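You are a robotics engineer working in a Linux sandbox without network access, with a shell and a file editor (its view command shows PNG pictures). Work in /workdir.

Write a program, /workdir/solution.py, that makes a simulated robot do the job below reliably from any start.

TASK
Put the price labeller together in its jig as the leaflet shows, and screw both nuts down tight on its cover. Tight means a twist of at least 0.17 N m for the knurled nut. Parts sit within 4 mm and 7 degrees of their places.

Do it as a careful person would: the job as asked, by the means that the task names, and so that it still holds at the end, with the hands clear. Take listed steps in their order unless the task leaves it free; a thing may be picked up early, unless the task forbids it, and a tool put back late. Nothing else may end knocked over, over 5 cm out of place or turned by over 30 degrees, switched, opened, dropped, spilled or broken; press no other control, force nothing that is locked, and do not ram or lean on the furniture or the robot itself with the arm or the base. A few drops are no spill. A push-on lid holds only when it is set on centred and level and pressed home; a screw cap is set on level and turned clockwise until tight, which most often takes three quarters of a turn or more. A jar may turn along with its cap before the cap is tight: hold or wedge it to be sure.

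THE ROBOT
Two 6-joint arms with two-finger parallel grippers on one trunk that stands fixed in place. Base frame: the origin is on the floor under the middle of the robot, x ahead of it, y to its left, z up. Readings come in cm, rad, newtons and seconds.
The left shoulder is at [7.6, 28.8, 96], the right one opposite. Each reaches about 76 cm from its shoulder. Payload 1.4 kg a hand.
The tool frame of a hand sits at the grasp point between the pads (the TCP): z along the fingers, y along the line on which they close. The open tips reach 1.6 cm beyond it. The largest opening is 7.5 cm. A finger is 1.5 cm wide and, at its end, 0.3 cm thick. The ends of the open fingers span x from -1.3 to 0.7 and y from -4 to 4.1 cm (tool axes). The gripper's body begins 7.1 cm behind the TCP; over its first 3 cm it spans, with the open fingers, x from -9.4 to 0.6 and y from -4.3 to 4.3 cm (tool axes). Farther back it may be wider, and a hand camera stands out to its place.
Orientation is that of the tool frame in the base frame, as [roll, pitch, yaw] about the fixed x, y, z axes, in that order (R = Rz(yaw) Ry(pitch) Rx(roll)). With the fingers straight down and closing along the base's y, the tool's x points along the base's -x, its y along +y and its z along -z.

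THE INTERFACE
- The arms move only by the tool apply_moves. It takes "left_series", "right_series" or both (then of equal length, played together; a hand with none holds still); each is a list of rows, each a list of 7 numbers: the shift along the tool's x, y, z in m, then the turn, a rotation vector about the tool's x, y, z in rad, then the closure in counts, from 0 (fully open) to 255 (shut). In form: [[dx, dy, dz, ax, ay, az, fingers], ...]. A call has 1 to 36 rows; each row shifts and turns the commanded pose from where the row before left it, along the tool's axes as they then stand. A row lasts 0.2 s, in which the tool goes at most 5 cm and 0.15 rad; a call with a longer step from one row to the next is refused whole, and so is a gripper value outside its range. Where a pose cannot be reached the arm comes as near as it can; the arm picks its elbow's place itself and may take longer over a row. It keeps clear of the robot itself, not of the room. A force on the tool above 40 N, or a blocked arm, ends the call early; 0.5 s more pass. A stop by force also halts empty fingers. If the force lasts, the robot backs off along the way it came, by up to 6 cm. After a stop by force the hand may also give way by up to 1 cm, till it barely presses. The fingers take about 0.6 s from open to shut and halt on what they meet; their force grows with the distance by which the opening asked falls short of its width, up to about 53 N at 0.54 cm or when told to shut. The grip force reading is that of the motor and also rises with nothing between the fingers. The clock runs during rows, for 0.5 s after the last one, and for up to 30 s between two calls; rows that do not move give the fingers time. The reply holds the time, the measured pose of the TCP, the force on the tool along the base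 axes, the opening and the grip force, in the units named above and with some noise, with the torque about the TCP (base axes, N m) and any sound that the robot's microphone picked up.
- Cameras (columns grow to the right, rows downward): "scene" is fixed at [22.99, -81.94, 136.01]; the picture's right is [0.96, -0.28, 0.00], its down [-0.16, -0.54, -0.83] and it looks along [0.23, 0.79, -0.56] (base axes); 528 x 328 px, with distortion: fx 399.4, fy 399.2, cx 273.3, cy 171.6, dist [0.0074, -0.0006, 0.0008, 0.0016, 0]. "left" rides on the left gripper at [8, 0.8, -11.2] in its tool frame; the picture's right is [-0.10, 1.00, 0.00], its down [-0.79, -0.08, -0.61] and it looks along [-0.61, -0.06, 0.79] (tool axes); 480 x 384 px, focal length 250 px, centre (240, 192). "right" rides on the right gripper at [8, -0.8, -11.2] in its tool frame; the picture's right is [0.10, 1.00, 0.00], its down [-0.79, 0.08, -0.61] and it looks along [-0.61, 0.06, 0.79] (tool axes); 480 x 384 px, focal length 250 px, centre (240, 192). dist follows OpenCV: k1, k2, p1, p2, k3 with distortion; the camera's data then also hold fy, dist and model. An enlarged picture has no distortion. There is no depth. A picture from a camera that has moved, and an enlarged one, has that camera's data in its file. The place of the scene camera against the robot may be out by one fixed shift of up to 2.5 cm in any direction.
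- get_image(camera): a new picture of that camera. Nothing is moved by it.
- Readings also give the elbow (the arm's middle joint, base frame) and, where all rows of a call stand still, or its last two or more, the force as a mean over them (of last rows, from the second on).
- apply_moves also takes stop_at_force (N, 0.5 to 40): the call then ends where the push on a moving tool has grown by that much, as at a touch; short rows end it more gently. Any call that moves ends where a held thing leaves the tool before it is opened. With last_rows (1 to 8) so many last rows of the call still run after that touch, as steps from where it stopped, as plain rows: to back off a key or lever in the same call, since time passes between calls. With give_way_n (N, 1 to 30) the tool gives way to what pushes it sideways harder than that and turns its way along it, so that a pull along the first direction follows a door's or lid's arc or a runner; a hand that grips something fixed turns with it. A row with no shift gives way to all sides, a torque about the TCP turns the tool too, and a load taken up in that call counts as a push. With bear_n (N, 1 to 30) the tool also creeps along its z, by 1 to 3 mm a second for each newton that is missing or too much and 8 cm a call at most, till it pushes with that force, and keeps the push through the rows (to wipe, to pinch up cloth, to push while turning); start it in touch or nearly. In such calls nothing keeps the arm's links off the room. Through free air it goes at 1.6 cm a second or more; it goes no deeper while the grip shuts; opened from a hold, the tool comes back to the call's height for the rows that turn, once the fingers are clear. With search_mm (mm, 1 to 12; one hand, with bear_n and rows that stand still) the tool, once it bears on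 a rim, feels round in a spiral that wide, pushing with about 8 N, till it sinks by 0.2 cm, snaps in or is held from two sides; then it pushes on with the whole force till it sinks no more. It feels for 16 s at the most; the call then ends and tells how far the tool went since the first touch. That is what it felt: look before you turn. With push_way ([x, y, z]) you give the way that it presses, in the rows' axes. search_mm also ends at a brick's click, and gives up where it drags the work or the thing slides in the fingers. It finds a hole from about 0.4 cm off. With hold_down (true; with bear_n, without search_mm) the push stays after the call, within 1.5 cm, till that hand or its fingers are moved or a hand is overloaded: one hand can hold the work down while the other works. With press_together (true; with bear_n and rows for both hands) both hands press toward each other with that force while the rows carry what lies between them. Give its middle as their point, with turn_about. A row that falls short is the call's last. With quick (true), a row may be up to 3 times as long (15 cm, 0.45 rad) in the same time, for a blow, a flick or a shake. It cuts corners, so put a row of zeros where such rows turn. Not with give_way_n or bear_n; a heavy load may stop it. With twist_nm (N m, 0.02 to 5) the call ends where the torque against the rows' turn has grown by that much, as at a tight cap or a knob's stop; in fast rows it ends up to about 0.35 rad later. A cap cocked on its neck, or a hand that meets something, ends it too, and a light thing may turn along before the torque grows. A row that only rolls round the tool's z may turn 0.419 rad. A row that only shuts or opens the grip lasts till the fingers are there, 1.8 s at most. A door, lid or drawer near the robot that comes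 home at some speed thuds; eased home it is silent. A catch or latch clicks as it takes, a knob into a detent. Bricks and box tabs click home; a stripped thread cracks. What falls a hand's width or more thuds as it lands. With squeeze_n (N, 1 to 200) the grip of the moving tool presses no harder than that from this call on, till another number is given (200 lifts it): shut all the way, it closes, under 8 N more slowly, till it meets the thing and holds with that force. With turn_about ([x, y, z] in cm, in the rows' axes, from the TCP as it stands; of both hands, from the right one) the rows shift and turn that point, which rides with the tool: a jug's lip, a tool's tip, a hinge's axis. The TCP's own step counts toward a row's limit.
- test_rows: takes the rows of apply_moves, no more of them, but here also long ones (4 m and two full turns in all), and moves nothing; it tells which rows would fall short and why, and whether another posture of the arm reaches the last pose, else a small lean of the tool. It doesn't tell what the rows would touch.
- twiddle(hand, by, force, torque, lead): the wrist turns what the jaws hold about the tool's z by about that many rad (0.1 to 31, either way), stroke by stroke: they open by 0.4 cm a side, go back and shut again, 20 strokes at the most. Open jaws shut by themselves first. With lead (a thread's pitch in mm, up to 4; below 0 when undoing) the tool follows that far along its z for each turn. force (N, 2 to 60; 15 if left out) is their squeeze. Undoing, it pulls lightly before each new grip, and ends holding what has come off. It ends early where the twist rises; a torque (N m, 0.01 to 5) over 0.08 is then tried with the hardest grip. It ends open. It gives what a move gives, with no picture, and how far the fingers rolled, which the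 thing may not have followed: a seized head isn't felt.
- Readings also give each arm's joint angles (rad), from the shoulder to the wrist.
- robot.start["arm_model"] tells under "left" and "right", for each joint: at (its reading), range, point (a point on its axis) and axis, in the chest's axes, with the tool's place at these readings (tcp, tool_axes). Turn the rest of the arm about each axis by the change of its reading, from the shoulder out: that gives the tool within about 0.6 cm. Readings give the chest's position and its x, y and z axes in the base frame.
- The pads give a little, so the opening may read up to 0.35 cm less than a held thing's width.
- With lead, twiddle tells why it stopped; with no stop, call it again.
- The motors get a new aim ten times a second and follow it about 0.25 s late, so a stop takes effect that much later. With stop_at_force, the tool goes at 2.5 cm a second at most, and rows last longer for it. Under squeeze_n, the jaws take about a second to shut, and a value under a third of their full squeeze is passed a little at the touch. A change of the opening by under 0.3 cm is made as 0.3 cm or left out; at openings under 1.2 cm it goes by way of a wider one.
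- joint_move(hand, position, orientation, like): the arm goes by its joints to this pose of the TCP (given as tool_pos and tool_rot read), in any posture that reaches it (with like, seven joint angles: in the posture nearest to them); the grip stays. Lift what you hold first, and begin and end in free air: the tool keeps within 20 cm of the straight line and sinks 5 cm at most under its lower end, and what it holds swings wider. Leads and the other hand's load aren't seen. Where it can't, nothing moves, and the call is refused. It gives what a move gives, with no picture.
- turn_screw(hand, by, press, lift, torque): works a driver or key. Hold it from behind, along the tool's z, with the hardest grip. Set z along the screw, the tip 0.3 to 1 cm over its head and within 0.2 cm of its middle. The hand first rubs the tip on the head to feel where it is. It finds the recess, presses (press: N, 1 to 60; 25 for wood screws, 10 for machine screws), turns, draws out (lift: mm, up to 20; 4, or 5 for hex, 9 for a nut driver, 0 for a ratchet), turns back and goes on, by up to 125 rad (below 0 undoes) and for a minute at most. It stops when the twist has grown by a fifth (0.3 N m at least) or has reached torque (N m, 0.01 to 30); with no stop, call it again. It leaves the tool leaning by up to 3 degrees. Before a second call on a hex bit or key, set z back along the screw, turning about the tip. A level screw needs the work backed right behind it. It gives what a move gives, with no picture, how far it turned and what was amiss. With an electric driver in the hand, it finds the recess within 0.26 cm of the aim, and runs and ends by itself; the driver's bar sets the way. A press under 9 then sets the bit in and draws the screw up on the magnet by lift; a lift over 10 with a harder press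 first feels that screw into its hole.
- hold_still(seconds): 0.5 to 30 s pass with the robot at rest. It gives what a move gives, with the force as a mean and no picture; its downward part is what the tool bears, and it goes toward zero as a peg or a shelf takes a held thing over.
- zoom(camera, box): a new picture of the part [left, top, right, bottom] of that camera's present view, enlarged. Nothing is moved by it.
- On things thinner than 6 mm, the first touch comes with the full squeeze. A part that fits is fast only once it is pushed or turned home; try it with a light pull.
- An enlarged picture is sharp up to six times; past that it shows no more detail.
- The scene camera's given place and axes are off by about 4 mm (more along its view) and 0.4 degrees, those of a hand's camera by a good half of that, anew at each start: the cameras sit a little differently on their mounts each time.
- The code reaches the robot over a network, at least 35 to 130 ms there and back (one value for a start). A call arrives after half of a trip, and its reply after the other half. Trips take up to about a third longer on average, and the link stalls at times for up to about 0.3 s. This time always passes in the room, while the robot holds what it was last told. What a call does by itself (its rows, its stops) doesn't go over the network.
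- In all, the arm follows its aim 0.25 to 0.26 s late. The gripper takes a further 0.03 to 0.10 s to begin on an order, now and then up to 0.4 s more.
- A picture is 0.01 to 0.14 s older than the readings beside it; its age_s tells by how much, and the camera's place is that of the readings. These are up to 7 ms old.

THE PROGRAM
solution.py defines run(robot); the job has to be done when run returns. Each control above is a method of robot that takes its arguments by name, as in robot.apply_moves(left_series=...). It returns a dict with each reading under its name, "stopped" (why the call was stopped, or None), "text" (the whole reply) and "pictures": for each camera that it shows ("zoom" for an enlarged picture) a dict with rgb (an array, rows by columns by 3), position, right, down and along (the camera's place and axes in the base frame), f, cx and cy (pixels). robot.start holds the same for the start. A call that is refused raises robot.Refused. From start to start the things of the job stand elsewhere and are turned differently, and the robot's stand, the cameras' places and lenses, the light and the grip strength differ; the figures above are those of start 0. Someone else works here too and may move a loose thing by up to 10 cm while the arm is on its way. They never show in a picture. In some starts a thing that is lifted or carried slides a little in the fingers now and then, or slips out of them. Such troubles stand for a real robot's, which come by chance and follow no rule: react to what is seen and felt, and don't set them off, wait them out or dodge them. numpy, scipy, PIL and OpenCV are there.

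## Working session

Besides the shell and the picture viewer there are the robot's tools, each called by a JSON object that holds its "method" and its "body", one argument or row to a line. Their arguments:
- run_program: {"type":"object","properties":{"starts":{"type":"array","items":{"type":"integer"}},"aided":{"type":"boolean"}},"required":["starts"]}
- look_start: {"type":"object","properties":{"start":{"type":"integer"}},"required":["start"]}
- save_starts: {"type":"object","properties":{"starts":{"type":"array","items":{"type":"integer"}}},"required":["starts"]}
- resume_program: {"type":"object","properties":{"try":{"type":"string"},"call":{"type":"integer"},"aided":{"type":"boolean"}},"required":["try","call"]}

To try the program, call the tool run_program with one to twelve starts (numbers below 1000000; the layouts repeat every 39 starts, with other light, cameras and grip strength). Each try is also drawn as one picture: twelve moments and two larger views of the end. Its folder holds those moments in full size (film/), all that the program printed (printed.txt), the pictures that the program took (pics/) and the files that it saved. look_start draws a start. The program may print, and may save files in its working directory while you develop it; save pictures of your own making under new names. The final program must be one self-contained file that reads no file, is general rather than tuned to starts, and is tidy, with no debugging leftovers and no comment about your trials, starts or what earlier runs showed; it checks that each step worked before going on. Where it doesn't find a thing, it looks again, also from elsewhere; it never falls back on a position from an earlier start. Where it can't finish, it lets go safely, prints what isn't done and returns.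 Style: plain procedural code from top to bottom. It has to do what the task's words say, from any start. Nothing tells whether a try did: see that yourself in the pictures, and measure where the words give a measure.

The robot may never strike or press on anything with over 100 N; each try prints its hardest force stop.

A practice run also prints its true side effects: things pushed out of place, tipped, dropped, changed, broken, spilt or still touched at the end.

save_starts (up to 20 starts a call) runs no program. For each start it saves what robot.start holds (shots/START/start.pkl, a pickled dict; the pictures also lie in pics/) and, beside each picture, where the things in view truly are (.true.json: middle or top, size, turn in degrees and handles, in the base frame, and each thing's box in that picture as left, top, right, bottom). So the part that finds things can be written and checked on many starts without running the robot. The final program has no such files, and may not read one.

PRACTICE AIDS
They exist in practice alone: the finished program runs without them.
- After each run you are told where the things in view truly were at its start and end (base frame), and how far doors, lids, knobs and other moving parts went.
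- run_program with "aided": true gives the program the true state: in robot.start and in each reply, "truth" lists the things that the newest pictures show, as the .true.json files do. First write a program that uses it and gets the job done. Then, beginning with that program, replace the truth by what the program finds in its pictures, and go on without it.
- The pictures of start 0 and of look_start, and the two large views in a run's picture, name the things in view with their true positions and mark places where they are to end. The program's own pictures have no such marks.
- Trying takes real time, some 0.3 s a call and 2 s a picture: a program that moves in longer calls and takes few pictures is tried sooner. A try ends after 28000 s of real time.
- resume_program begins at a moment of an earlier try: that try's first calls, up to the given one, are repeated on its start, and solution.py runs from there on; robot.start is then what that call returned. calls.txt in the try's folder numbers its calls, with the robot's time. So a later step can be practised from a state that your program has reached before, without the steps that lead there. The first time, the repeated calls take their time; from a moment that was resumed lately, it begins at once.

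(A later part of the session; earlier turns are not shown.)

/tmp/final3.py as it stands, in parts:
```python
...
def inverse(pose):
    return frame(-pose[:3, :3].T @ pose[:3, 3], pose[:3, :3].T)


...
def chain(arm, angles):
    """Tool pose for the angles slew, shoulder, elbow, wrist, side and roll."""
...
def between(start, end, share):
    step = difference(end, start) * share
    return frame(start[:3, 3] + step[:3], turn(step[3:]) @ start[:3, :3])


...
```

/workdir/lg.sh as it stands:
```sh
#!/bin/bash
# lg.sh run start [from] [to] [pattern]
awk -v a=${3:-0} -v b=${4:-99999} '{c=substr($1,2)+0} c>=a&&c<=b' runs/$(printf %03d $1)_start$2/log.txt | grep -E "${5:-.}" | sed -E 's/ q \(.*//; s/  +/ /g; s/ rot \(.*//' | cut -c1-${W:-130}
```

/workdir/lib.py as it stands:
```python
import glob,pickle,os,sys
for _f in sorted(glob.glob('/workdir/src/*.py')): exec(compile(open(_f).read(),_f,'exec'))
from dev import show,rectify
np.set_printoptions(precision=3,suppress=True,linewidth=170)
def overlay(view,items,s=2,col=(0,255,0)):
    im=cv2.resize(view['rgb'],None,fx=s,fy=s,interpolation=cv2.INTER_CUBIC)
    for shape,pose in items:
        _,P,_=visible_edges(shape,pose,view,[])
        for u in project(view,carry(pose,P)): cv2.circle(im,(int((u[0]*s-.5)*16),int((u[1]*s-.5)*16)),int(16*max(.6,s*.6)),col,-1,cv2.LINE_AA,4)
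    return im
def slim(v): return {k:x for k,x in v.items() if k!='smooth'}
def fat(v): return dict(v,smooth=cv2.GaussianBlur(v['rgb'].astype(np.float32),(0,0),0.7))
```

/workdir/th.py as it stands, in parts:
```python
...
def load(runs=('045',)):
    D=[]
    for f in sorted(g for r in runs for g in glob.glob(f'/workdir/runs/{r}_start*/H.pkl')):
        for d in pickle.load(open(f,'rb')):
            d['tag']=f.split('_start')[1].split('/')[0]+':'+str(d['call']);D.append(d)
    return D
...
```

```bash
cd /workdir; sed -n 1,110p src/a_geometry.py; cat harness.py
```

```text
"""Put the price labeller together in its jig and tighten both nuts.

The hand cameras find the case and the parts by fitting their shapes to the pictures; the case also serves to
calibrate each arm. The parts go in by the leaflet's order: print head, ink roller, feed wheel, lever, spring, label
roll, cover, nuts. Each is seen on its seat before the next is taken. The job itself is in do_job, near the end.

Lengths are in cm, angles in rad unless a name says degrees. Poses are 4 x 4 matrices in the base frame.
"""
import functools
import itertools

import cv2
import numpy as np
from scipy import ndimage
from scipy.optimize import least_squares
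from scipy.spatial import ConvexHull
from scipy.spatial.transform import Rotation

HANDS = ("left", "right")
UP = np.array([0.0, 0.0, 1.0])
TABLE = 74.0


# ---------------------------------------------------------------- geometry

def turn(vector):
    return cv2.Rodrigues(np.asarray(vector, float))[0]


def turn_vector(rotation):
    return Rotation.from_matrix(rotation).as_rotvec()


def frame(position=(0, 0, 0), rotation=None):
    pose = np.eye(4)
    pose[:3, 3] = position
    if rotation is not None:
        pose[:3, :3] = rotation
    return pose


def flat(x, y, z, yaw=0.0):
    return frame((x, y, z), turn((0, 0, yaw)))


def inverse(pose):
    return frame(-pose[:3, :3].T @ pose[:3, 3], pose[:3, :3].T)


def carry(pose, points):
    return np.asarray(points, float) @ pose[:3, :3].T + pose[:3, 3]


def shifted(pose, shift):
    return frame(pose[:3, 3] + shift, pose[:3, :3])


def nudged(pose, step, pivot):
    """The pose shifted by step[:3] and turned by step[3:] about the pivot."""
    rotation = turn(step[3:])
    return frame(pivot + step[:3] - rotation @ pivot, rotation) @ pose


def difference(pose, other):
    """Shift and turn that lead from the other pose to this one."""
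    return np.r_[pose[:3, 3] - other[:3, 3], turn_vector(pose[:3, :3] @ other[:3, :3].T)]


def unit(vector):
    return vector / np.maximum(np.linalg.norm(vector, axis=-1, keepdims=True), 1e-9)


def squared_up(matrix):
    left, _, right = np.linalg.svd(np.asarray(matrix, float))
    return left @ right


def heading(pose):
    return np.arctan2(pose[1, 0], pose[0, 0])


def lean(pose):
    return np.arccos(np.clip(pose[2, 2], -1, 1))


def wrapped(angle, period=2 * np.pi):
    return (angle + period / 2) % period - period / 2


# ---------------------------------------------------------------- shapes as edges and convex solids

def new_shape():
    return {"points": np.zeros((0, 3)), "tangents": np.zeros((0, 3)), "barrels": [], "solids": [], "paint": {},
            "rough": 0.03}


def add_line(shape, start, end, step=0.3, margin=0.1):
    start, end = np.array(start, float), np.array(end, float)
    length = np.linalg.norm(end - start)
    margin = min(margin, 0.3 * length)
    along = np.linspace(margin, length - margin, max(2, int(length / step)))
    tangent = (end - start) / length
    shape["points"] = np.vstack([shape["points"], start + along[:, None] * tangent])
    shape["tangents"] = np.vstack([shape["tangents"], np.tile(tangent, (len(along), 1))])


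def add_loop(shape, corners, z, step=0.3, margin=0.1):
    for start, end in zip(corners, np.roll(corners, -1, axis=0)):
        add_line(shape, (*start, z), (*end, z), step, margin)

"""dev wrapper: logs what the program does (log.txt), keeps the views (V.pkl), and the scene at checkpoints"""
import lib,os,pickle,time,traceback,numpy as np
from lib import *
G=vars(lib);S={'calls':0,'views':[],'scene':None,'truth':None,'t':0}
def log(*a):
    with open('log.txt','a') as f: print(f"[{S['calls']}]",*a,file=f)
def r(x,k=10): return '('+','.join(f'{v:.1f}' for v in np.ravel(x)*k)+')'
def drift():
    for t in S['truth']:
        if t['name'] in('ink roller','feed wheel','squeeze lever','labeller case','labeller cover','return spring','print head','label roll') and S['scene'] and any(p['done'] and p['kind'].split()[-1]==t['name'].split()[-1] for p in S['scene']['parts']) or t['name']=='labeller case':
            now=np.r_[t['centre'],t['yaw']];old=S.setdefault('at',{}).setdefault(t['name'],now)
            if np.abs(now-old)[:3].max()>.25 or abs(wrapped(now[3]-old[3],360))>3.5: log('DRIFT',t['name'],old,now,t['tilt']);S['at'][t['name']]=now
def verdict():
    T=[t for ts in S.get('seen',{}).values() for t in ts];c=[t for t in T if t['name']=='labeller case']
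    if not c: return 'no truth'
    want={'print head':(1.21,7.69,76.8),'ink roller':(-2.78,9.25,76.7),'feed wheel':(-2.78,5.25,76.7),'squeeze lever':(-3.75,-4.8,76.7),'return spring':(1.39,-5.55,77.3),'label roll':(1.42,1.65,76.8),'labeller cover':(0,0,78.4),'knurled nut':None}
    out=[];c=np.r_[c[0]['centre'][:2],0]
    for n,w in want.items():
        ts=[t for t in T if t['name']==n]
        if not ts: out.append(n.split()[-1]+' ?')
        for t in ts:
            d=np.linalg.norm(t['centre']-c-w) if w else abs(t['centre'][2]-79.0)*3
            out.append(f"{n.split()[-1]} {d*10:.0f}"+('!!' if d>.33 or (t['tilt']>5 and 'spring' not in n) or (abs(t['yaw']+90)>4 and n in('print head','squeeze lever','labeller cover')) else ''))
    return ' '.join(out)
class Proxy:
    def __init__(s,rb): s.rb=rb;s.start=rb.start;s.Refused=rb.Refused
    def __getattr__(s,n):
        def call(**k):
            if S['calls']>S.get('cap',1700): raise RuntimeError('call cap')
            x=getattr(s.rb,n)(**k);S['calls']+=1;S['last']=x;S['t']=x.get('time_s',S['t'])
            if x.get('truth'): S['truth']=x['truth'];drift();S.setdefault('seen',{}).update({t['name']:[u for u in x['truth'] if u['name']==t['name']] for t in x['truth']})
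            if x.get('stopped'): log('STOPPED',n,x['stopped'])
            if 'ound' in x['text'] or 'heard' in x['text']: log('TEXT',[l for l in x['text'].split('\n') if 'ound' in l or 'heard' in l])
            return x
        return call
def wrap(name,after,before=None):
    f=G[name]
    def g(*a,**k):
        b=before(*a,**k) if before else None
        x=f(*a,**k);after(x,b,*a,**k);return x
    G[name]=g
def short(p): return p['kind'].split()[-1]
def injig(kind,pose):
    q=inverse(S['scene']['jig'])@pose;return f"{r(middle_of(kind,q),1)} y{np.degrees(heading(q)):.0f} T{np.degrees(lean(q)):.0f}"
def a_look(v,b,arm,*a,**k): S['views'].append(dict(call=S['calls'],view={k:x for k,x in v.items() if k in('rgb','pose','f','centre','blockers')},tool=tool(arm),hand=arm['name'],width=arm['width'],truth=S['truth'],fits=[]))
wrap('look',a_look)
def a_fp(x,b,kind,pose,views,*a,**k):
    S['score']=x[1]
    if len(views)==1 and S['views'] and views[0]['rgb'] is S['views'][-1]['view']['rgb']: S['views'][-1]['fits']=[(kind,x[0],x[1],pose)]
wrap('fit_part',a_fp)
wrap('fit_shape',lambda x,b,*a,**k:S.update(fs=max(S.get('fs',(0,0)),x[1:])))
wrap('identify',lambda x,b,kind,*a,**k:log('  identify',kind,f'{x[0]:.2f}',injig(kind,x[1]) if x[1] is not None else ''))
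def a_plan(x,b,scene,part):
    if x is None: return log('PLAN',short(part),'none')
    T=x['pose']@x['grasp']['pose'];U=x['goal']@x['grasp']['pose']
    log('PLAN',short(part),x['arm']['name'],f"cost {x['cost']:.1f} pitch {np.degrees(-np.arcsin(T[2,0])):.0f} open {x['opening']:.1f}",'seat' if x['seats'] else 'via '+injig(part['kind'],x['goal']),'q',r(angles_for(x['arm'],T),1),r(angles_for(x['arm'],U),1))
wrap('plan',a_plan)
wrap('approach',lambda x,b,arm,goal:log('    approach',r(tool(arm)[:3,3]-goal[:3,3]),'rot',r(difference(tool(arm),goal)[3:],1000)))
wrap('move',lambda x,b,arm,goal,*a,**k:len(a)>1 or log('    move',f'z{goal[2,3]-TABLE:.1f}',r(tool(arm)[:3,3]-goal[:3,3]),'F',r(arm['force'],1),f"w{arm['width']:.2f}"))
def a_sp(x,b,scene,arm,part,pose,spread,reach,axes=np.eye(3),*a):
    k=part['kind']
    log('   sight',short(part),f"{S['score']:.2f}",'NONE' if x is None else r(axes.T@(middle_of(k,x)-middle_of(k,pose)))+' deg'+r(axes.T@difference(x,pose)[3:],57.3))
wrap('sight_part',a_sp)
def a_sj(x,b,scene,arm,*a):
    p=tool(arm)[:3,3];log('   jig',f"{S['fs'][0]:.2f} n{S['fs'][1]}",r(carry(x@inverse(scene['jig']),p)-p),'mrad'+r(difference(x,scene['jig'])[3:],1000))
    S['views'][-1]['fits']=[('case',x,S['fs'][0],scene['jig'])]
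wrap('sight_jig',a_sj,lambda *a:S.update(fs=(0,0)))
wrap('pick',lambda x,b,scene,part,way:log('  pick',short(part),x,f"w {way['arm']['width']:.2f}/{way['grasp']['width']:.2f}"))
wrap('lifts_case',lambda x,b,*a:x and log('  LIFTS CASE'))
wrap('relax',lambda x,b,arm:log('    relax',r(tool(arm)[:3,3]-b),'F',r(arm['force'],1)),lambda arm:tool(arm)[:3,3])
wrap('feel_round',lambda x,b,arm,*a:log('    feel',r(tool(arm)[:3,3]-arm['goal'][:3,3])))
wrap('hand_over',lambda x,b,*a:log('  hand_over',x))
wrap('take',lambda x,b,scene,part,way:x or log('  TAKE FAILED',short(part),f"w {way['arm']['width']:.2f}/{way['grasp']['width']:.2f}"))
wrap('insert',lambda x,b,*a:log('  insert',x))
wrap('start_nut',lambda x,b,*a:log('  start_nut',x))
wrap('sight_seat',lambda x,b,scene,arm,seat:log('   off',r((tool(arm)@arm['held']-x)[:3,3])))
wrap('search',lambda x,b,scene,part,*a:log('  SEARCH',short(part),x))
def nut_truth(): return [(x['centre'],x['yaw'],x['tilt']) for x in S['truth'] or [] if 'nut' in x['name']]
wrap('stroke',lambda x,b,arm,start,centre,first,last,**k:'rest' in k or log('    stroke',f'{first:.2f}>{last:.2f} tq {arm["torque"][2]:.2f}',r(tool(arm)[:3,3]-arm['goal'][:3,3]),f"w{arm['width']:.2f}",x or ''))
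wrap('plan_strokes',lambda x,b,*a:log('STROKES',x and (x[0]['name'],f'pitch {np.degrees(-np.arcsin(x[1][2,0])):.0f} span {x[2]:.1f}'),nut_truth()))
wrap('screw',lambda x,b,*a:log('  SCREW',x))
wrap('feel_twist',lambda x,b,arm,*a:log('   twist',f'{x[0]:.2f}',r(x[1][1:],100),r(tool(arm)[:3,3]-arm['goal'][:3,3]),f"w{arm['width']:.2f}"))
wrap('tighten',lambda x,b,*a:log('TIGHT' if x else 'NOT TIGHT',nut_truth()))
def snapshot(scene,tag):
    rb=scene['arms'][0]['robot']
    for a in scene['arms']: a['robot']=None
    pickle.dump(scene,open(f'scene_{tag}.pkl','wb'))
    for a in scene['arms']: a['robot']=rb
    log('SNAP',tag)
def a_as(x,b,scene,part):
    log('DONE' if x else 'FAILED',short(part),r(middle_of(part['kind'],part['pose'])-middle_of(part['kind'],scene['jig']@part['seat'])) if 'pose' in part else '',f"t={S['t']:.0f}");snapshot(scene,[p is part for p in scene['parts']].index(True)+1)
wrap('assemble',a_as)
wrap('new_scene',lambda x,*a:S.update(scene=x))
def a_survey(x,b,scene):
    out=[]
    for p in scene['parts']:
        ts=[t for n,g in S.get('seen',{}).items() if n.split()[-1]==short(p) for t in g]
        if not p['found']: out.append(short(p)+' unfound');continue
        m=middle_of(p['kind'],p['pose']);t=min(ts,key=lambda t:np.linalg.norm(m-t['centre']),default=None)
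        if t is None: continue
        dy=wrapped(np.degrees(heading(p['pose']))-90-t['yaw'],360);dt=np.degrees(lean(p['pose']))-t['tilt']
        if np.linalg.norm(m-t['centre'])>2 or short(p) in('head','lever','cover') and (abs(dt)>15 or abs(dy)>15 and t['tilt']<30): out.append(f"{short(p)} off {r(m-t['centre'],1)} yaw {dy:.0f} tilt {dt:.0f}/{t['tilt']}")
    log('SURVEY',out);snapshot(scene,0)
wrap('survey',a_survey)
def restore(robot,path):
    sc=pickle.load(open(path,'rb'));S['scene']=sc
    for a in sc['arms']: a['robot']=robot;a.setdefault('mishaps',[])
    sc.setdefault('case missed',0)
    for p in sc['parts']: p.setdefault('blanks',[]);p.setdefault('looks',0)
    for p,(k,seat) in zip(sc['parts'],SEATS): p['shape']=SHAPES[k];p['seat']=seat;p.setdefault('run down',False);p.setdefault('done',lib.is_seated(sc,p))
    return sc
def go(robot,body):
    try: body(Proxy(robot))
    except Exception: log(traceback.format_exc());print(traceback.format_exc())
    print('VERDICT',verdict(),S['calls']);log('VERDICT',verdict())
    pickle.dump(S['views'],open('V.pkl','wb'))
def resync(sc,robot):
    for a in sc['arms']:
        take_readings(a,robot.start);a.update(command=a['angles'].copy(),goal=tool(a),in_step=False,parked=False,load=None,closure=int(np.clip(round(255*(1-a['width']/7.5)),0,255)))
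# ---- dev only: let a carried part fall, to practise the recovery
def arm_drops(kinds,seed,lo=.1,hi=.95):
    rnd=np.random.default_rng(seed);S['drops']={k:rnd.uniform(lo,hi) for k in kinds}
    f=G['play'];sw=G['swing']
    def swing(arm,goal):
        if arm['load'] is not None and arm['load']['kind'] in S['drops'] and arm['in_step'] and np.linalg.norm(goal[:3,3]-arm['goal'][:3,3])>5: S['drop_now']=S['drops'].pop(arm['load']['kind'])
        return sw(arm,goal)
    def play(arm,path,rest=1,**o):
        share=S.pop('drop_now',None)
        if share is None: return f(arm,path,rest,**o)
        k=max(1,int(share*len(path))-1);f(arm,path[:k],0,**o)
        arm['closure']=int(255*(1-(arm['width']+.6)/7.5));f(arm,path[k:k+2],1);arm['closure']=255;f(arm,[],3)
        log('DROP',short(arm['load']),injig(arm['load']['kind'],tool(arm)@arm['held']))
        arm.update(goal=tool(arm),in_step=False);return 'dev drop'
    G['play']=play;G['swing']=swing
def true_of(part):
    c=S['scene']['jig'];return [(r(carry(inverse(c),t['centre']),1),t['tilt']) for t in S['truth'] or [] if t['name'].split()[-1]==short(part)]
wrap('locate',lambda x,b,scene,part,pose:log('  LOCATED',short(part),x,true_of(part)))
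```

```bash
cd /workdir; W=200 ./lg.sh 52 166 235 300; tail -8 runs/052_start166/calls.txt | cut -c1-250; ls runs/052_start166
```

```text
[235] approach (1.7,0.7,1.6)
[236] approach (0.5,0.3,1.0)
[238] move z9.3 (-1.2,1.0,-6.7) F (-0.1,-0.1,-1.4) w2.51
[238] pick wheel True w 2.51/2.56
[239] sight wheel 1.00 (0.1,-0.2,-0.3) deg(-0.0,2.9,-0.0)
[241] approach (-1.7,0.5,-0.0)
[242] sight wheel 1.00 (-0.0,-0.1,-0.0) deg(-0.0,0.0,0.1)
[243] jig 0.79 n867 (0.5,-0.9,0.3) mrad(-0.5,3.2,0.5)
[243] off (-2.0,1.4,30.8)
[244] approach (-0.2,0.3,-1.5)
[245] sight wheel 1.00 (-0.0,-0.0,0.0) deg(-0.0,-0.0,0.0)
[246] jig 0.80 n804 (1.1,0.2,0.1) mrad(-0.8,3.0,2.3)
[246] off (-0.9,-0.8,24.7)
[247] approach (0.5,0.3,-1.6)
[248] sight wheel 1.00 (-0.0,-0.0,0.0) deg(-0.0,-0.0,0.0)
[249] jig 0.80 n802 (0.9,0.1,0.1) mrad(0.2,1.8,2.4)
[249] off (0.7,0.3,24.6)
[250] approach (0.8,-0.1,1.9)
[251] move z5.2 (0.1,0.8,-0.2) F (-0.3,-0.1,-0.3) w2.51
[252] move z3.5 (0.4,-0.3,3.1) F (-1.2,0.5,2.9) w2.51
[252] insert True
[253] relax (-0.1,-0.3,0.3) F (-0.9,0.4,-0.5)
[255] move z5.0 (2.6,-2.0,2.4) F (0.8,-0.2,-1.1) w3.21
[256] jig 0.73 n707 (0.0,-0.6,0.6) mrad(-1.5,0.4,-0.3)
[257] move z9.3 (2.2,-0.8,0.5) F (0.1,-0.5,-0.6) w3.21
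[261] jig 0.94 n885 (0.1,-1.9,0.4) mrad(1.9,-0.4,-5.0)
[264] jig 0.90 n1083 (0.9,1.1,-0.2) mrad(-0.1,0.7,-3.6)
[264] identify feed wheel 1.00 (-2.5,5.3,2.6) y-11 T1
[264] LOCATED wheel True [('(-3.0,5.9,2.7)', 0)]
[264] DONE wheel (0.4,0.3,-0.0) t=433
[264] SNAP 3
[264] PLAN lever right cost 2.0 pitch 49 open 2.3 seat
[268] approach (-1.0,-1.3,-5.0)
[269] sight lever 0.85 (-2.1,-0.0,2.5) deg(0.7,0.5,0.4)
[270] approach (0.2,-0.6,1.3)
[271] approach (-1.1,0.6,-1.1)
[272] approach (-0.0,0.2,1.1)
[274] move z9.3 (-0.3,0.3,2.6) F (0.5,-1.3,-0.8) w1.24
[274] pick lever True w 1.24/1.10
[275] sight lever 0.95 (-0.2,-0.8,0.8) deg(-0.3,-0.3,-0.5)
[277] approach (-0.1,-0.7,-1.8)
[278] sight lever 0.81 (0.3,-0.2,-0.4) deg(-0.4,0.0,-0.6)
[279] jig 0.85 n640 (-0.8,2.4,-0.0) mrad(0.6,-0.5,-3.2)
[279] off (-0.0,-3.8,29.0)
[280] approach (-1.8,-0.2,-1.3)
[281] sight lever 0.82 (-0.2,0.2,0.3) deg(0.3,-0.0,0.6)
[282] jig 0.84 n629 (-1.4,3.2,-0.1) mrad(0.4,0.2,-2.4)
[282] off (-0.9,-0.7,24.8)
[283] approach (-0.7,-0.7,-0.8)
[284] move z5.2 (1.9,1.6,7.7) F (0.6,0.3,2.7) w1.24
[285] feel (7.7,2.3,7.5)
[286] move z7.0 (0.8,0.5,1.0) F (2.7,-0.2,-0.8) w1.24
[287] jig 0.82 n685 (-1.0,2.0,0.6) mrad(0.0,-0.2,0.3)
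[288] move z7.2 (-0.5,1.7,1.6) F (4.7,0.8,-1.7) w1.24
[289] approach (0.1,0.4,2.3)
[290] sight lever 0.79 (-0.1,-0.1,-0.4) deg(-0.1,-0.3,0.1)
[291] jig 0.83 n626 (-1.6,2.6,-0.2) mrad(0.5,-0.3,2.0)
[291] off (1.7,-2.4,34.2)
[292] approach (-0.1,-1.1,-1.2)
[293] sight lever 0.82 (-0.1,0.1,0.3) deg(0.0,0.0,0.0)
[294] jig 0.82 n644 (-1.7,2.9,-0.2) mrad(0.4,0.3,1.7)
[294] off (0.2,-1.3,24.6)
[295] approach (0.9,0.5,2.0)
[296] move z5.2 (2.1,2.6,8.2) F (-0.4,0.0,2.7) w1.24
[297] feel (2.7,3.4,8.2)
[298] move z7.0 (-1.3,-0.1,0.1) F (0.4,-0.6,-1.2) w1.24
[299] jig 0.83 n656 (-1.4,2.7,0.6) mrad(0.8,0.1,2.1)
[300] move z7.2 (-0.3,0.1,0.3) F (1.6,0.1,-0.6) w1.24
343 581.9 s apply_moves
344 581.9 s zoom
345 584.3 s apply_moves
346 586.1 s apply_moves
347 587.8 s apply_moves
348 590.2 s apply_moves
349 590.2 s zoom
350 591.2 s apply_moves
V.pkl
calls.txt
film
film.png
log.txt
pics
printed.txt
scene_0.pkl
scene_1.pkl
scene_2.pkl
scene_3.pkl
solution.py
```

```bash
cd /workdir; export OMP_NUM_THREADS=1 OPENBLAS_NUM_THREADS=1; cat > t70.py <<'E'
from lib import *
import pickle
sc=pickle.load(open('runs/052_start166/scene_3.pkl','rb'));arm=sc['arms'][1]
a=arm['angles'].copy();pose=chain(arm,a)
for i in range(42):
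    a=a+0.01
    start,end=pose,chain(arm,a)
    try: step=inverse(pose)@between(start,end,1.0)
    except Exception as e: print(i,repr(e)[:100]);break
    pose=pose@step
    if i>24: print(i,np.abs(pose[:3,:3]@pose[:3,:3].T-np.eye(3)).max(),np.abs(pose-end).max())
E
python t70.py; cat vv.py; cat sub.py; grep -n "HANDLING = " -A14 src/*.py; grep -n "def lever" -A32 src/b_shapes.py
```

```text
25 0.0007192335369989866 0.0003211186756597595
26 0.002159136057597655 0.0009547682572648153
27 0.006490125859011098 0.00283938867424538
28 0.01959104456944427 0.008458262036130426
29 0.059914299169734786 0.025349346747457147
30 0.19074793643808285 0.07745202498903925
31 0.689741048887742 0.25136897207996445
32 3.8680645736012265 0.9924065764455078
33 122.1406483518967 7.963850103459237
34 2552988.6158240694 1114.7237974975756
35 3.280187372976665e+19 3851024542.508001
36 7.410337071274136e+58 1.831141407143492e+29
37 ValueError('Non-positive determinant (left-handed or null coordinate frame) in rotation matrix 0: [[
"""vv.py [-s scale] [-n] run:start:call ... -> /tmp/a.png"""
from lib import *
from PIL import Image
_C={}
def V(run,s):
    if (run,s) not in _C: _C[run,s]=pickle.load(open(f'/workdir/runs/{int(run):03d}_start{s}/V.pkl','rb'))
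    return _C[run,s]
def getv(run,s,c):
    e=min(V(run,s),key=lambda e:abs(e['call']-c));v=fat(e['view']);rgb=v['rgb']
    vv,u=np.mgrid[4:rgb.shape[0]:8,4:rgb.shape[1]:8];rays=np.c_[(np.c_[u.ravel(),vv.ravel()]-v['centre'])/v['f'],np.ones(u.size)]
    cov=hidden(carry(v['pose'],25*rays),v['pose'][:3,3],v['blockers'],grow=.25);v['free']=cv2.resize((~cov).reshape(u.shape).astype(np.float32),rgb.shape[1::-1])
    return e,v
if __name__=='__main__':
    A=sys.argv[1:];sc=.7;no=False;ims=[]
    if A[0]=='-s': sc=float(A[1]);A=A[2:]
    if A[0]=='-n': no=True;A=A[1:]
    for a in A:
        run,s,cs=a.split(':')
        for c in cs.split(','):
            e,v=getv(run,s,int(c))
            im=overlay(v,[] if no else [(CASE if f[0]=='case' else SHAPES[f[0]],f[1]) for f in e['fits']],sc)
            im=cv2.resize(im,(int(480*sc),int(384*sc)));cv2.putText(im,f"{s}:{e['call']}",(3,14),0,.5,(255,255,0),1);ims.append(im)
    n=min(len(ims),int(1400/480/sc));ims+=[ims[0]*0]*(-len(ims)%n)
    Image.fromarray(np.vstack([np.hstack(ims[i:i+n]) for i in range(0,len(ims),n)])).save('/tmp/a.png')
def sub(f,a,b):
    f=f if '.' in f else [g for g in __import__('glob').glob(f'/workdir/src/{f}*.py')][0]
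    s=open(f).read();assert s.count(a)==1,(f,a,s.count(a));open(f,'w').write(s.replace(a,b))
src/g_plan.py:6:HANDLING = {kind: dict(zip(("block", "half", "tips", "squeeze", "entry"), values)) for kind, values in {
src/g_plan.py-7-    "print head": (flat(0, 0, 0.8), (1.77, 1.175, 0.77), {0.8: 0, 0.4: 0.1, 1.05: 0.8}, 20, 0.64),
src/g_plan.py-8-    "ink roller": (flat(0, 0, 1.0), (0.75, 0.75, 1.0), {0.6: 0, 0.9: 0.1, 1.2: 0.25, 1.45: 1.2}, 12, 2.16),
src/g_plan.py-9-    "feed wheel": (flat(0, 0, 1.0), (1.28, 1.28, 1.0), {0.6: 0, 0.9: 0.1, 1.2: 0.25, 1.45: 1.2}, 20, 2.16),
src/g_plan.py-10-    "lever": (flat(-0.33, -4.98, 0.98, -0.094), (0.55, 6.0, 0.97), {0.5: 0, 0.95: 0.1, 1.3: 1.0}, 30, 2.16),
src/g_plan.py-11-    "spring": (flat(0, 0, 0.6), (0.6, 2.0, 0.6), {0.2: 0, 0.35: 1.2}, 15, 0.78),
src/g_plan.py-12-    "label roll": (flat(0, 0, 1.09), (2.8, 2.8, 1.09), {0.7: 0, 1.1: 0.1, 1.5: 0.25}, 15, 1.98),
src/g_plan.py-13-    "cover": (flat(*BOSS, 1.94), (2.5, 2.5, 0.645), {0.22: 0}, 45, 2.2),
src/g_plan.py-14-    "nut": (flat(0, 0, 0.6), (1.18, 1.18, 0.6), {0.28: 0, 0.5: 1.2, 0.7: 1.8}, 20, 0.25)}.items()}
src/g_plan.py-15-ALONG_LEVER = np.array([(-0.1, -4.2, 0), (0, 0, 0), (-0.05, 3.4, 0)])
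src/g_plan.py-16-PITCHES = np.radians(np.r_[-28:43:7, 46:62:3])
src/g_plan.py-17-CARRY_HEIGHT = TABLE + 9.3
src/g_plan.py-18-
src/g_plan.py-19-
src/g_plan.py-20-def tip_pose(pitch, tip):
94:def lever_shape():
95-    shape = new_shape()
96-    add_post(shape, 0, 0, 0.898, 0, 1.96, count=30)
97-    for z in (0, 1.96):
98-        add_ring(shape, 0, 0, 0.35, z, 16)
99-    back = np.array([(0.496, -0.8), (0.221, -5.0), (-0.482, -11.03)])
100-    front = np.array([(-0.58, -0.8), (-0.879, -4.96), (-1.6, -10.75)])
101-    for z in (0.02, 1.94):
102-        add_line(shape, (*back[2], z), (*front[2], z), 0.1, 0.35)
103-    corners = np.linspace(back[2], front[2], 10)[[1, -2]] + (0.02, 0.12)
104-    shape["barrels"] += [(*corner, 0.12, 0.1, 1.86) for corner in corners]
105-    for k in (0, 1):
106-        for side in (back, front):
107-            for z in (0.02, 1.94):
108-                add_line(shape, (*side[k], z), (*side[k + 1], z), 0.3, 0.15 + 0.2 * k)
109-        shape["solids"].append(prism([back[k], back[k + 1], front[k + 1], front[k]], 0.02, 1.94))
110-        add_paint(shape, "grey", np.linspace(back[k] + front[k], back[k + 1] + front[k + 1], 7)[:-1] / 2, 1.0)
111-    return shape
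112-
113-
114-def spring_shape():
115-    shape = dict(new_shape(), rod=(0.56, 1.93, 0.6), rough=0.12)
116-    for y in (-2, -1, 0, 1, 2):
117-        circle = disc(0, 0.6, 0.6, 8)
118-        shape["points"] = np.vstack([shape["points"], np.insert(circle, 1, y, axis=1)])
119-    shape["solids"].append(hull((shape["points"] - 0.6 * UP) * 0.85 + 0.6 * UP))
120-    add_paint(shape, "coil", [(x, y) for x in (-0.25, 0.25) for y in np.linspace(-1.6, 1.6, 7)], 0.6)
121-    add_paint(shape, "plain", [(x, y) for x in (-0.95, 0.95) for y in (-1.6, -0.5, 0.5, 1.6)], 0.6)
122-    add_paint(shape, "plain", [(0, -2.5), (0, 2.5)], 0.6)
123-    return shape
124-
125-
126-def cover_shape():
```

```bash
cd /workdir; W=220 ./lg.sh 52 174 455 560 | grep -v "approach" | head -90
```

```text
[457] sight cover 0.96 (1.2,-0.2,-1.0) deg(-0.6,-0.0,-0.1)
[462] move z9.3 (-0.4,0.6,-1.9) F (-1.2,-1.6,-1.9) w4.87
[462] pick cover True w 4.87/5.00
[463] sight cover 0.99 (-1.6,0.0,-0.8) deg(0.0,-0.4,0.0)
[466] sight cover 0.96 (0.2,-0.0,-0.2) deg(0.1,0.3,0.0)
[467] jig 0.93 n239 (-1.0,0.9,0.2) mrad(0.7,1.9,2.1)
[467] off (-1.6,-1.6,27.8)
[469] sight cover 0.96 (0.1,-0.0,-0.1) deg(0.0,0.0,0.0)
[470] jig 0.91 n236 (-0.9,1.3,0.4) mrad(0.8,1.9,1.7)
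[470] off (-0.8,-1.8,23.2)
[472] move z6.8 (-0.3,0.5,1.9) F (0.3,0.2,-0.8) w4.87
[473] move z5.9 (-0.4,0.3,3.1) F (0.3,-0.3,0.8) w4.87
[473] insert True
[474] relax (-0.1,-1.0,-0.7) F (-3.1,-1.8,-1.2)
[476] move z7.3 (2.5,2.8,7.5) F (-0.9,-0.5,-1.3) w5.57
[477] jig 0.90 n117 (-1.0,1.5,0.6) mrad(0.2,0.4,0.1)
[478] move z9.3 (3.5,2.9,7.2) F (3.0,1.1,-0.6) w5.57
[482] jig 0.89 n316 (0.2,-0.4,0.1) mrad(0.3,1.6,-2.1)
[485] jig 0.86 n252 (1.0,0.3,-1.4) mrad(-0.1,-0.5,2.4)
[485] identify cover 0.74 (-0.0,0.1,4.5) y-0 T1
[485] LOCATED cover True [('(0.3,0.2,4.4)', 0)]
[485] DONE cover (-2.5,-0.6,2.5) t=932
[485] SNAP 7
[485] PLAN nut right cost 0.7 pitch 21 open 3.6 seat
[490] sight nut 1.00 (-0.0,0.2,-0.2) deg(-0.2,0.2,-0.0)
[494] move z9.3 (2.4,0.6,0.5) F (3.1,1.5,-1.1) w2.24
[494] pick nut True w 2.24/2.36
[495] sight nut 1.00 (-1.5,-0.0,-0.5) deg(-0.0,-0.5,0.0)
[498] sight nut 1.00 (-0.1,-0.0,0.2) deg(-0.0,0.1,0.0)
[499] jig 0.63 n520 (0.6,0.8,-2.3) mrad(-0.1,0.3,2.6)
[499] off (-2.1,-1.1,14.2)
[501] sight nut 1.00 (-0.1,0.0,0.1) deg(-0.0,-0.0,0.0)
[502] jig 0.64 n495 (0.8,1.1,-3.1) mrad(2.0,-2.1,3.4)
[502] off (0.7,-0.0,9.2)
[504] move z6.2 (0.3,0.9,9.0) F (0.7,0.9,3.7) w2.24
[505] sight nut 1.00 (-0.0,0.0,0.0) deg(0.0,0.8,-0.0)
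[506] jig 0.62 n499 (0.5,0.7,-2.8) mrad(1.8,-0.0,1.2)
[506] off (0.6,1.5,4.2)
[507] feel (4.4,1.4,9.0)
[508] sight nut 1.00 (-0.0,-0.0,-0.0) deg(0.0,0.3,-0.0)
[509] jig 0.66 n492 (1.4,-0.3,-3.2) mrad(1.9,-1.0,1.5)
[509] off (4.1,3.1,4.7)
[510] feel (5.6,2.2,9.2)
[511] sight nut 1.00 (0.0,-0.0,-0.0) deg(0.0,0.1,-0.0)
[512] jig 0.64 n486 (1.4,-0.3,-3.0) mrad(2.6,-0.9,0.7)
[512] off (5.4,3.7,4.8)
[513] move z7.7 (0.6,1.7,0.7) F (2.2,1.5,-0.3) w2.24
[514] move z8.1 (0.4,1.2,-0.2) F (-0.3,0.5,-0.6) w2.24
[516] sight nut 1.00 (-0.0,0.0,0.1) deg(0.0,-0.0,-0.0)
[517] jig 0.68 n521 (1.7,-0.8,-3.0) mrad(2.0,-1.2,0.0)
[517] off (-2.9,1.2,12.0)
[519] sight nut 1.00 (0.0,-0.0,-0.0) deg(0.0,-0.0,-0.0)
[520] jig 0.63 n507 (0.9,0.3,-2.8) mrad(1.9,-0.4,1.6)
[520] off (0.7,0.6,7.7)
[522] sight nut 1.00 (-0.0,-0.0,0.0) deg(0.0,0.0,-0.0)
[523] jig 0.61 n506 (1.0,0.7,-2.7) mrad(1.2,-1.0,1.2)
[523] off (-0.3,0.8,6.6)
[525] move z6.2 (-0.9,-0.3,5.7) F (0.6,0.1,3.6) w2.24
[526] sight nut 1.00 (0.1,-0.0,-0.1) deg(0.0,0.1,-0.0)
[527] jig 0.57 n506 (1.3,0.7,-1.9) mrad(-2.2,1.7,-0.8)
[527] off (-1.5,-0.4,0.5)
[527] start_nut True
[528] relax (0.4,-0.6,-0.0) F (-1.4,-0.2,-0.9)
[530] move z7.8 (1.2,0.9,0.5) F (-0.6,-0.1,-0.8) w2.94
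[531] jig 0.54 n505 (1.7,0.1,-1.4) mrad(-1.4,2.1,-0.6)
[532] move z9.3 (1.0,0.8,1.3) F (-0.5,-0.2,-0.4) w2.94
[536] jig 0.26 n518 (0.0,-0.0,0.0) mrad(0.0,0.0,0.0)
[539] jig 0.58 n601 (1.1,0.9,-0.5) mrad(-1.8,-0.6,2.1)
[539] identify nut 0.95 (1.8,-10.2,5.3) y-12 T1
[539] LOCATED nut True [('(1.8,-10.0,5.6)', 0), ('(-14.5,2.1,0.6)', 0)]
[539] DONE nut (1.7,0.0,-2.7) t=1012
[539] SNAP 8
[539] STROKES None [([52.6, -9.2, 79.6], 22.0, 0), ([36.3, 2.9, 74.6], -52.0, 0)]
[539] NOT TIGHT [([52.6, -9.2, 79.6], 22.0, 0), ([36.3, 2.9, 74.6], -52.0, 0)]
[539] PLAN nut left cost 0.8 pitch 21 open 3.6 seat
[544] sight nut 0.99 (0.5,0.0,0.0) deg(0.1,0.1,0.0)
[548] move z9.3 (-0.4,0.8,-0.3) F (0.1,0.7,-1.1) w2.24
[548] pick nut True w 2.24/2.36
[549] sight nut 0.97 (-1.4,-0.2,-0.8) deg(-0.0,-0.3,-0.0)
[552] sight nut 1.00 (-0.1,-0.0,0.1) deg(-0.0,-0.0,0.0)
[553] jig 0.48 n467 (2.0,0.5,-2.4) mrad(-1.4,-0.9,3.8)
[553] off (-2.5,1.1,11.9)
[555] sight nut 1.00 (-0.1,-0.0,0.1) deg(0.0,-0.0,-0.0)
[556] jig 0.50 n405 (1.8,0.3,-2.1) mrad(-2.7,0.1,4.9)
[556] off (1.1,0.9,7.0)
[558] move z6.3 (-0.9,-0.1,4.9) F (0.0,-0.6,2.4) w2.24
[559] sight nut 1.00 (0.2,-0.0,-0.3) deg(-0.1,0.0,0.0)
[560] jig 0.41 n382 (0.0,0.0,0.0) mrad(0.0,0.0,0.0)
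[560] off (0.6,0.2,-1.6)
[560] start_nut True
```

```bash
cd /workdir; cat src/e_jig.py src/c_room.py src/y_scene.py; python vv.py -s 0.95 52:174:482,485,499,536,539,553
```

```text
# ---------------------------------------------------------------- finding the jig, and the arms' errors from it

def top_view(view, corner, size, height, per_cm):
    """The picture as seen from above on a level plane (rows along x), and which of it the camera sees."""
    x, y = np.meshgrid(*(start + (np.arange(int(span * per_cm)) + 0.5) / per_cm for start, span in zip(corner, size)),
                       indexing="ij")
    points = np.dstack([x, y, 0 * x + height])
    pixels = project(view, points)
    return sample(view["smooth"], pixels), in_picture(view, pixels, 1) & (sample(view["free"], pixels) > 0.99)


def is_orange(rgb):
    red, green, blue = np.moveaxis(rgb, -1, 0)
    return (red > 50) & (green < 0.68 * red) & (blue < 0.5 * red)


def filled(corners, pose, half, per_cm):
    """A square mask, half cm each way, of an outline at a pose."""
    mask = np.zeros((2 * int(half * per_cm) + 1,) * 2, np.float32)
    points = (corners @ pose[:2, :2].T + pose[:2, 3]) * per_cm + int(half * per_cm)
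    return cv2.fillPoly(mask, [np.rint(points[:, ::-1] * 16).astype(np.int32)], 1, shift=4)


def guess_jig(view):
    """Where the picture shows the case's orange outline on a dark plate."""
    corner, per_cm = np.array([10.0, -55.0]), 2
    rgb, seen = top_view(view, corner, (90, 110), TABLE + 2, per_cm)
    orange = (is_orange(rgb) & seen).astype(np.float32)
    dark = ((rgb.max(2) < 0.7 * np.median(rgb.max(2)[seen])) & seen).astype(np.float32) * (1 - orange)
    best = (0, None)
    for yaw in np.radians(np.arange(-180, 180, 8)):
        case = filled(OUTLINE, flat(0, 0, 0, yaw), 16, per_cm)
        plate = filled(rectangle(-7, 7, -14, 14), flat(0, 0, 0, yaw), 16, per_cm) - case
        overlap = (cv2.filter2D(orange, -1, case / case.sum()) * cv2.filter2D(dark, -1, plate / plate.sum()))
        at = np.unravel_index(overlap.argmax(), overlap.shape)
        best = max(best, (overlap[at], flat(*(corner + (np.array(at) + 0.5) / per_cm), TABLE, yaw)), key=lambda b: b[0])
    return best[1] if best[0] > 0.15 else None


def pose_facing(arm, target, yaw, pitch, distance, ahead=0.28):
    """The tool pose that has the target at this distance from the camera, in the free part of the picture."""
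    rotation = hand_turn(yaw, pitch)
    seen = arm["mount"][:3, 3] * (1, 0, 1) + distance * np.array([-np.sin(ahead), 0, np.cos(ahead)])
    return frame(target - rotation @ seen, rotation)


def bearing(arm, point):
    return np.arctan2(point[1] - arm["base"][1], point[0] - arm["base"][0])


def viewpoint(arm, target, distance, aside=0.0, pitch=0.0, shown=None):
    """The reachable pose that comes nearest to facing the target in this way, with the shown points in sight."""
    options = [(abs(more) + 0.6 * abs(less * aside) + abs(np.log(farther)), more, less, farther)
               for more in 0.07 * np.arange(-7, 14) for less in (0, 0.25, 0.5, 0.75, 1, -0.4, -0.8)
               for farther in (1, 1.15, 1.35, 0.87) if pitch + more > -0.3]
    best = (np.inf, None)
    for cost, more, less, farther in sorted(options):
        if cost >= best[0]:
            break
        pose = pose_facing(arm, target, bearing(arm, target) + aside * (1 - less), pitch + more, distance * farther)
        if shown is not None:
            cost += 5 * hidden(shown, eye_of(arm, pose)["pose"][:3, 3], screens(arm["things"]), 0.5).mean()
        if cost < best[0] and pose[2, 3] > TABLE + 8 and reachable(arm, pose, 0.08) and room_for_hand(arm, pose) > 0.9:
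            best = (cost, pose)
    return best[1]


def case_corners(jig):
    return carry(jig, [(x, y, z) for x, y in OUTLINE for z in (1, 5)])


def sight_case(arm, jig, doubt, shape=CASE):
    """Where the case is by this arm's reckoning, from a new picture. Doubt is the camera's error in rad."""
    view = look(arm, case_corners(jig), 8 + 250 * doubt)
    eye = view["pose"][:3, 3]
    distance = np.linalg.norm(eye - jig[:3, 3])
    for share in (1, 0.4, 2):
        spread = share * doubt * np.repeat([12, 1], 3)
        pose, score, _ = fit_shape(shape, jig, [view], spread, 1.5 * share * doubt * distance, eye)
        pose, score, count = fit_shape(shape, pose, [view], np.repeat([0.4, 0.02], 3), 0.4)
        if score > 0.62 and count > 200:
            arm["sightings"].append((arm["angles"].copy(), inverse(pose) @ view["pose"]))
            return pose
    return None


def park(arm):
    swing(arm, frame(arm["base"] + (19, 13 * arm["side"], 4), hand_turn(0.5 * arm["side"], 0.1)))
    arm["parked"] = True


def find_jig(arm):
    """Look over the table until the case shows."""
    for x, y, aside in ((48, 0, 0.5), (48, -12, 0.0), (48, 12, 0.7), (58, 0, 0.3), (38, 0, 0.3)):
        pose = viewpoint(arm, np.array([x, y * -arm["side"], TABLE]), 40, aside * arm["side"])
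        if pose is None or swing(arm, pose):
            continue
        view = look(arm)
        guess = guess_jig(view)
        if guess is not None:
            pose = fit_shape(CASE, guess, [view], [1.5, 1.5, 1.5, 0.06, 0.06, 0.06], 2.0)[0]
            pose = sight_case(arm, pose, 0.02)
            if pose is not None:
                return flat(*pose[:2, 3], TABLE, heading(pose))
    return None


def learn_errors(arm, jig, anchored):
    """Look at the case from all round. Gives the jig's pose, or None if too few of the looks fitted."""
    jig = calibrate(arm, jig, anchored)
    middle = carry(jig, (0, 0, 2))
    for distance, aside, pitch in ((32, 0.4, 0.1), (30, -0.3, 0), (27, -1.2, 0), (25, -1.7, -0.1), (36, -0.8, 0.5),
                                   (34, 0, 0.8), (34, 0.7, 0.55), (25, 1.5, 0), (24, 0.6, -0.1), (26, 0.1, 0.45)):
        pose = viewpoint(arm, middle, distance, aside * arm["side"], pitch)
        if pose is not None and not swing(arm, pose):
            if sight_case(arm, jig, 0.05 / len(arm["sightings"]) ** 0.8) is not None:
                jig = calibrate(arm, jig, anchored)
    return jig if len(arm["sightings"]) > 5 else None


def sight_fingers(arm):
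    """Set the tool's frame on the fingertips as the camera sees them."""
    shape = fingertips_shape(arm["width"])
    view = dict(look(arm, carry(tool(arm), shape["points"])), blockers=[])
    pose, score, _ = fit_shape(shape, tool(arm), [view], [0.12, 0.12, 0.12, 1e-4, 1e-4, 1e-4], 0.3)
    if score > 0.6:
        arm["pads"] += (inverse(tool(arm)) @ pose)[:3, 3]

# ---------------------------------------------------------------- keeping clear of things

def new_thing(kind, shape, pose, berth=0.0):
    """Something in the room; the hands keep the berth from it on top of their usual clearance."""
    return put({"kind": kind, "shape": shape, "berth": berth}, pose)


def put(thing, pose):
    points = carry(pose, thing["shape"]["points"])
    thing.update(pose=pose, points=points, solids=placed(thing["shape"]["solids"], pose),
                 low=points.min(0) - thing["berth"] - 1, high=points.max(0) + thing["berth"] + 1)
    return thing


def others(things, *left_out):
    return [thing for thing in things if not any(thing is one for one in left_out)]


def screens(things):
    """The solids of the large things that can block the view."""
    return [solid for thing in things if thing["berth"] for solid in thing["solids"]]


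def room(things, shape, pose):
    """How far the shape at this pose stays from the table and the things, up to 1 cm."""
    points = carry(pose, shape["points"])
    low, high = points.min(0), points.max(0)
    gap = min(1.0, low[2] - TABLE)
    for thing in things:
        if gap > 0 and np.all(thing["low"] < high) and np.all(thing["high"] > low):
            near = points[np.all((points > thing["low"]) & (points < thing["high"]), 1)]
            theirs = carry(inverse(pose), thing["points"][thing["points"][:, 2] > low[2] - 1])
            gap = min(gap, min(clearance(near, thing["solids"]), clearance(theirs, shape["solids"])) - thing["berth"])
    return gap


def support(things, point):
    """The height of the table or board at this point."""
    for thing in things:
        if thing["kind"] == "board" and np.all(np.abs(carry(inverse(thing["pose"]), point)[:2]) < (14.8, 9.8)):
            return TABLE + 0.8
    return TABLE

# ---------------------------------------------------------------- the job

SEATS = (("print head", flat(*POCKET, FLOOR - 0.02)), ("ink roller", flat(*ROLLER_PIN, FLOOR)),
         ("feed wheel", flat(*WHEEL_PIN, FLOOR)), ("lever", flat(*LEVER_PIN, FLOOR)), ("spring", flat(*CRADLE, 2.65)),
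         ("label roll", flat(*HUB, FLOOR)), ("cover", flat(0, 0, RIM)), ("nut", flat(*STUDS[0], THREAD_START)),
         ("nut", flat(*STUDS[1], THREAD_START)))


def new_scene(robot):
    things = [new_thing("shelf", box_shape(0, 17, -46, 46, 83, 89.3), np.eye(4), 0.3)]
    parts = [{"kind": kind, "shape": SHAPES[kind], "berth": 0.0, "seat": seat, "found": False, "handled": False,
              "done": False, "stops": 0, "looks": 0, "blanks": []} for kind, seat in SEATS]
    return {"things": things, "arms": [new_arm(robot, name, things) for name in HANDS], "parts": parts, "guesses": [],
            "case missed": 0}


def furnish(scene, jig):
    """Enter the case, and keep the hands off the leaflet behind it and the goods on both sides of the table."""
    scene.update(jig=jig, case=new_thing("case", CASE, jig),
                 leaflet=new_thing("leaflet", LEAFLET, jig @ flat(15, 0, 0), 0.6))
    scene["things"][1:] = [scene["case"], scene["leaflet"],
                           new_thing("goods", box_shape(8, 40, 50, 80, 0, 21), jig, 0.5),
                           new_thing("goods", box_shape(6, 40, -80, -45, 0, 9), jig, 0.5)]


def get_bearings(scene):
    """Find the jig, and learn from it how each arm's readings err."""
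    for arm in scene["arms"]:
        park(arm)
    for arm in scene["arms"]:
        own = find_jig(take_turn(scene, arm))
        if own is None:
            return False
        anchored = "jig" in scene
        furnish(scene, scene.get("jig", own))
        jig = learn_errors(arm, scene["jig"], anchored)
        if jig is None:
            return False
        furnish(scene, jig)
        park(arm)
        sight_fingers(arm)
    return True
```

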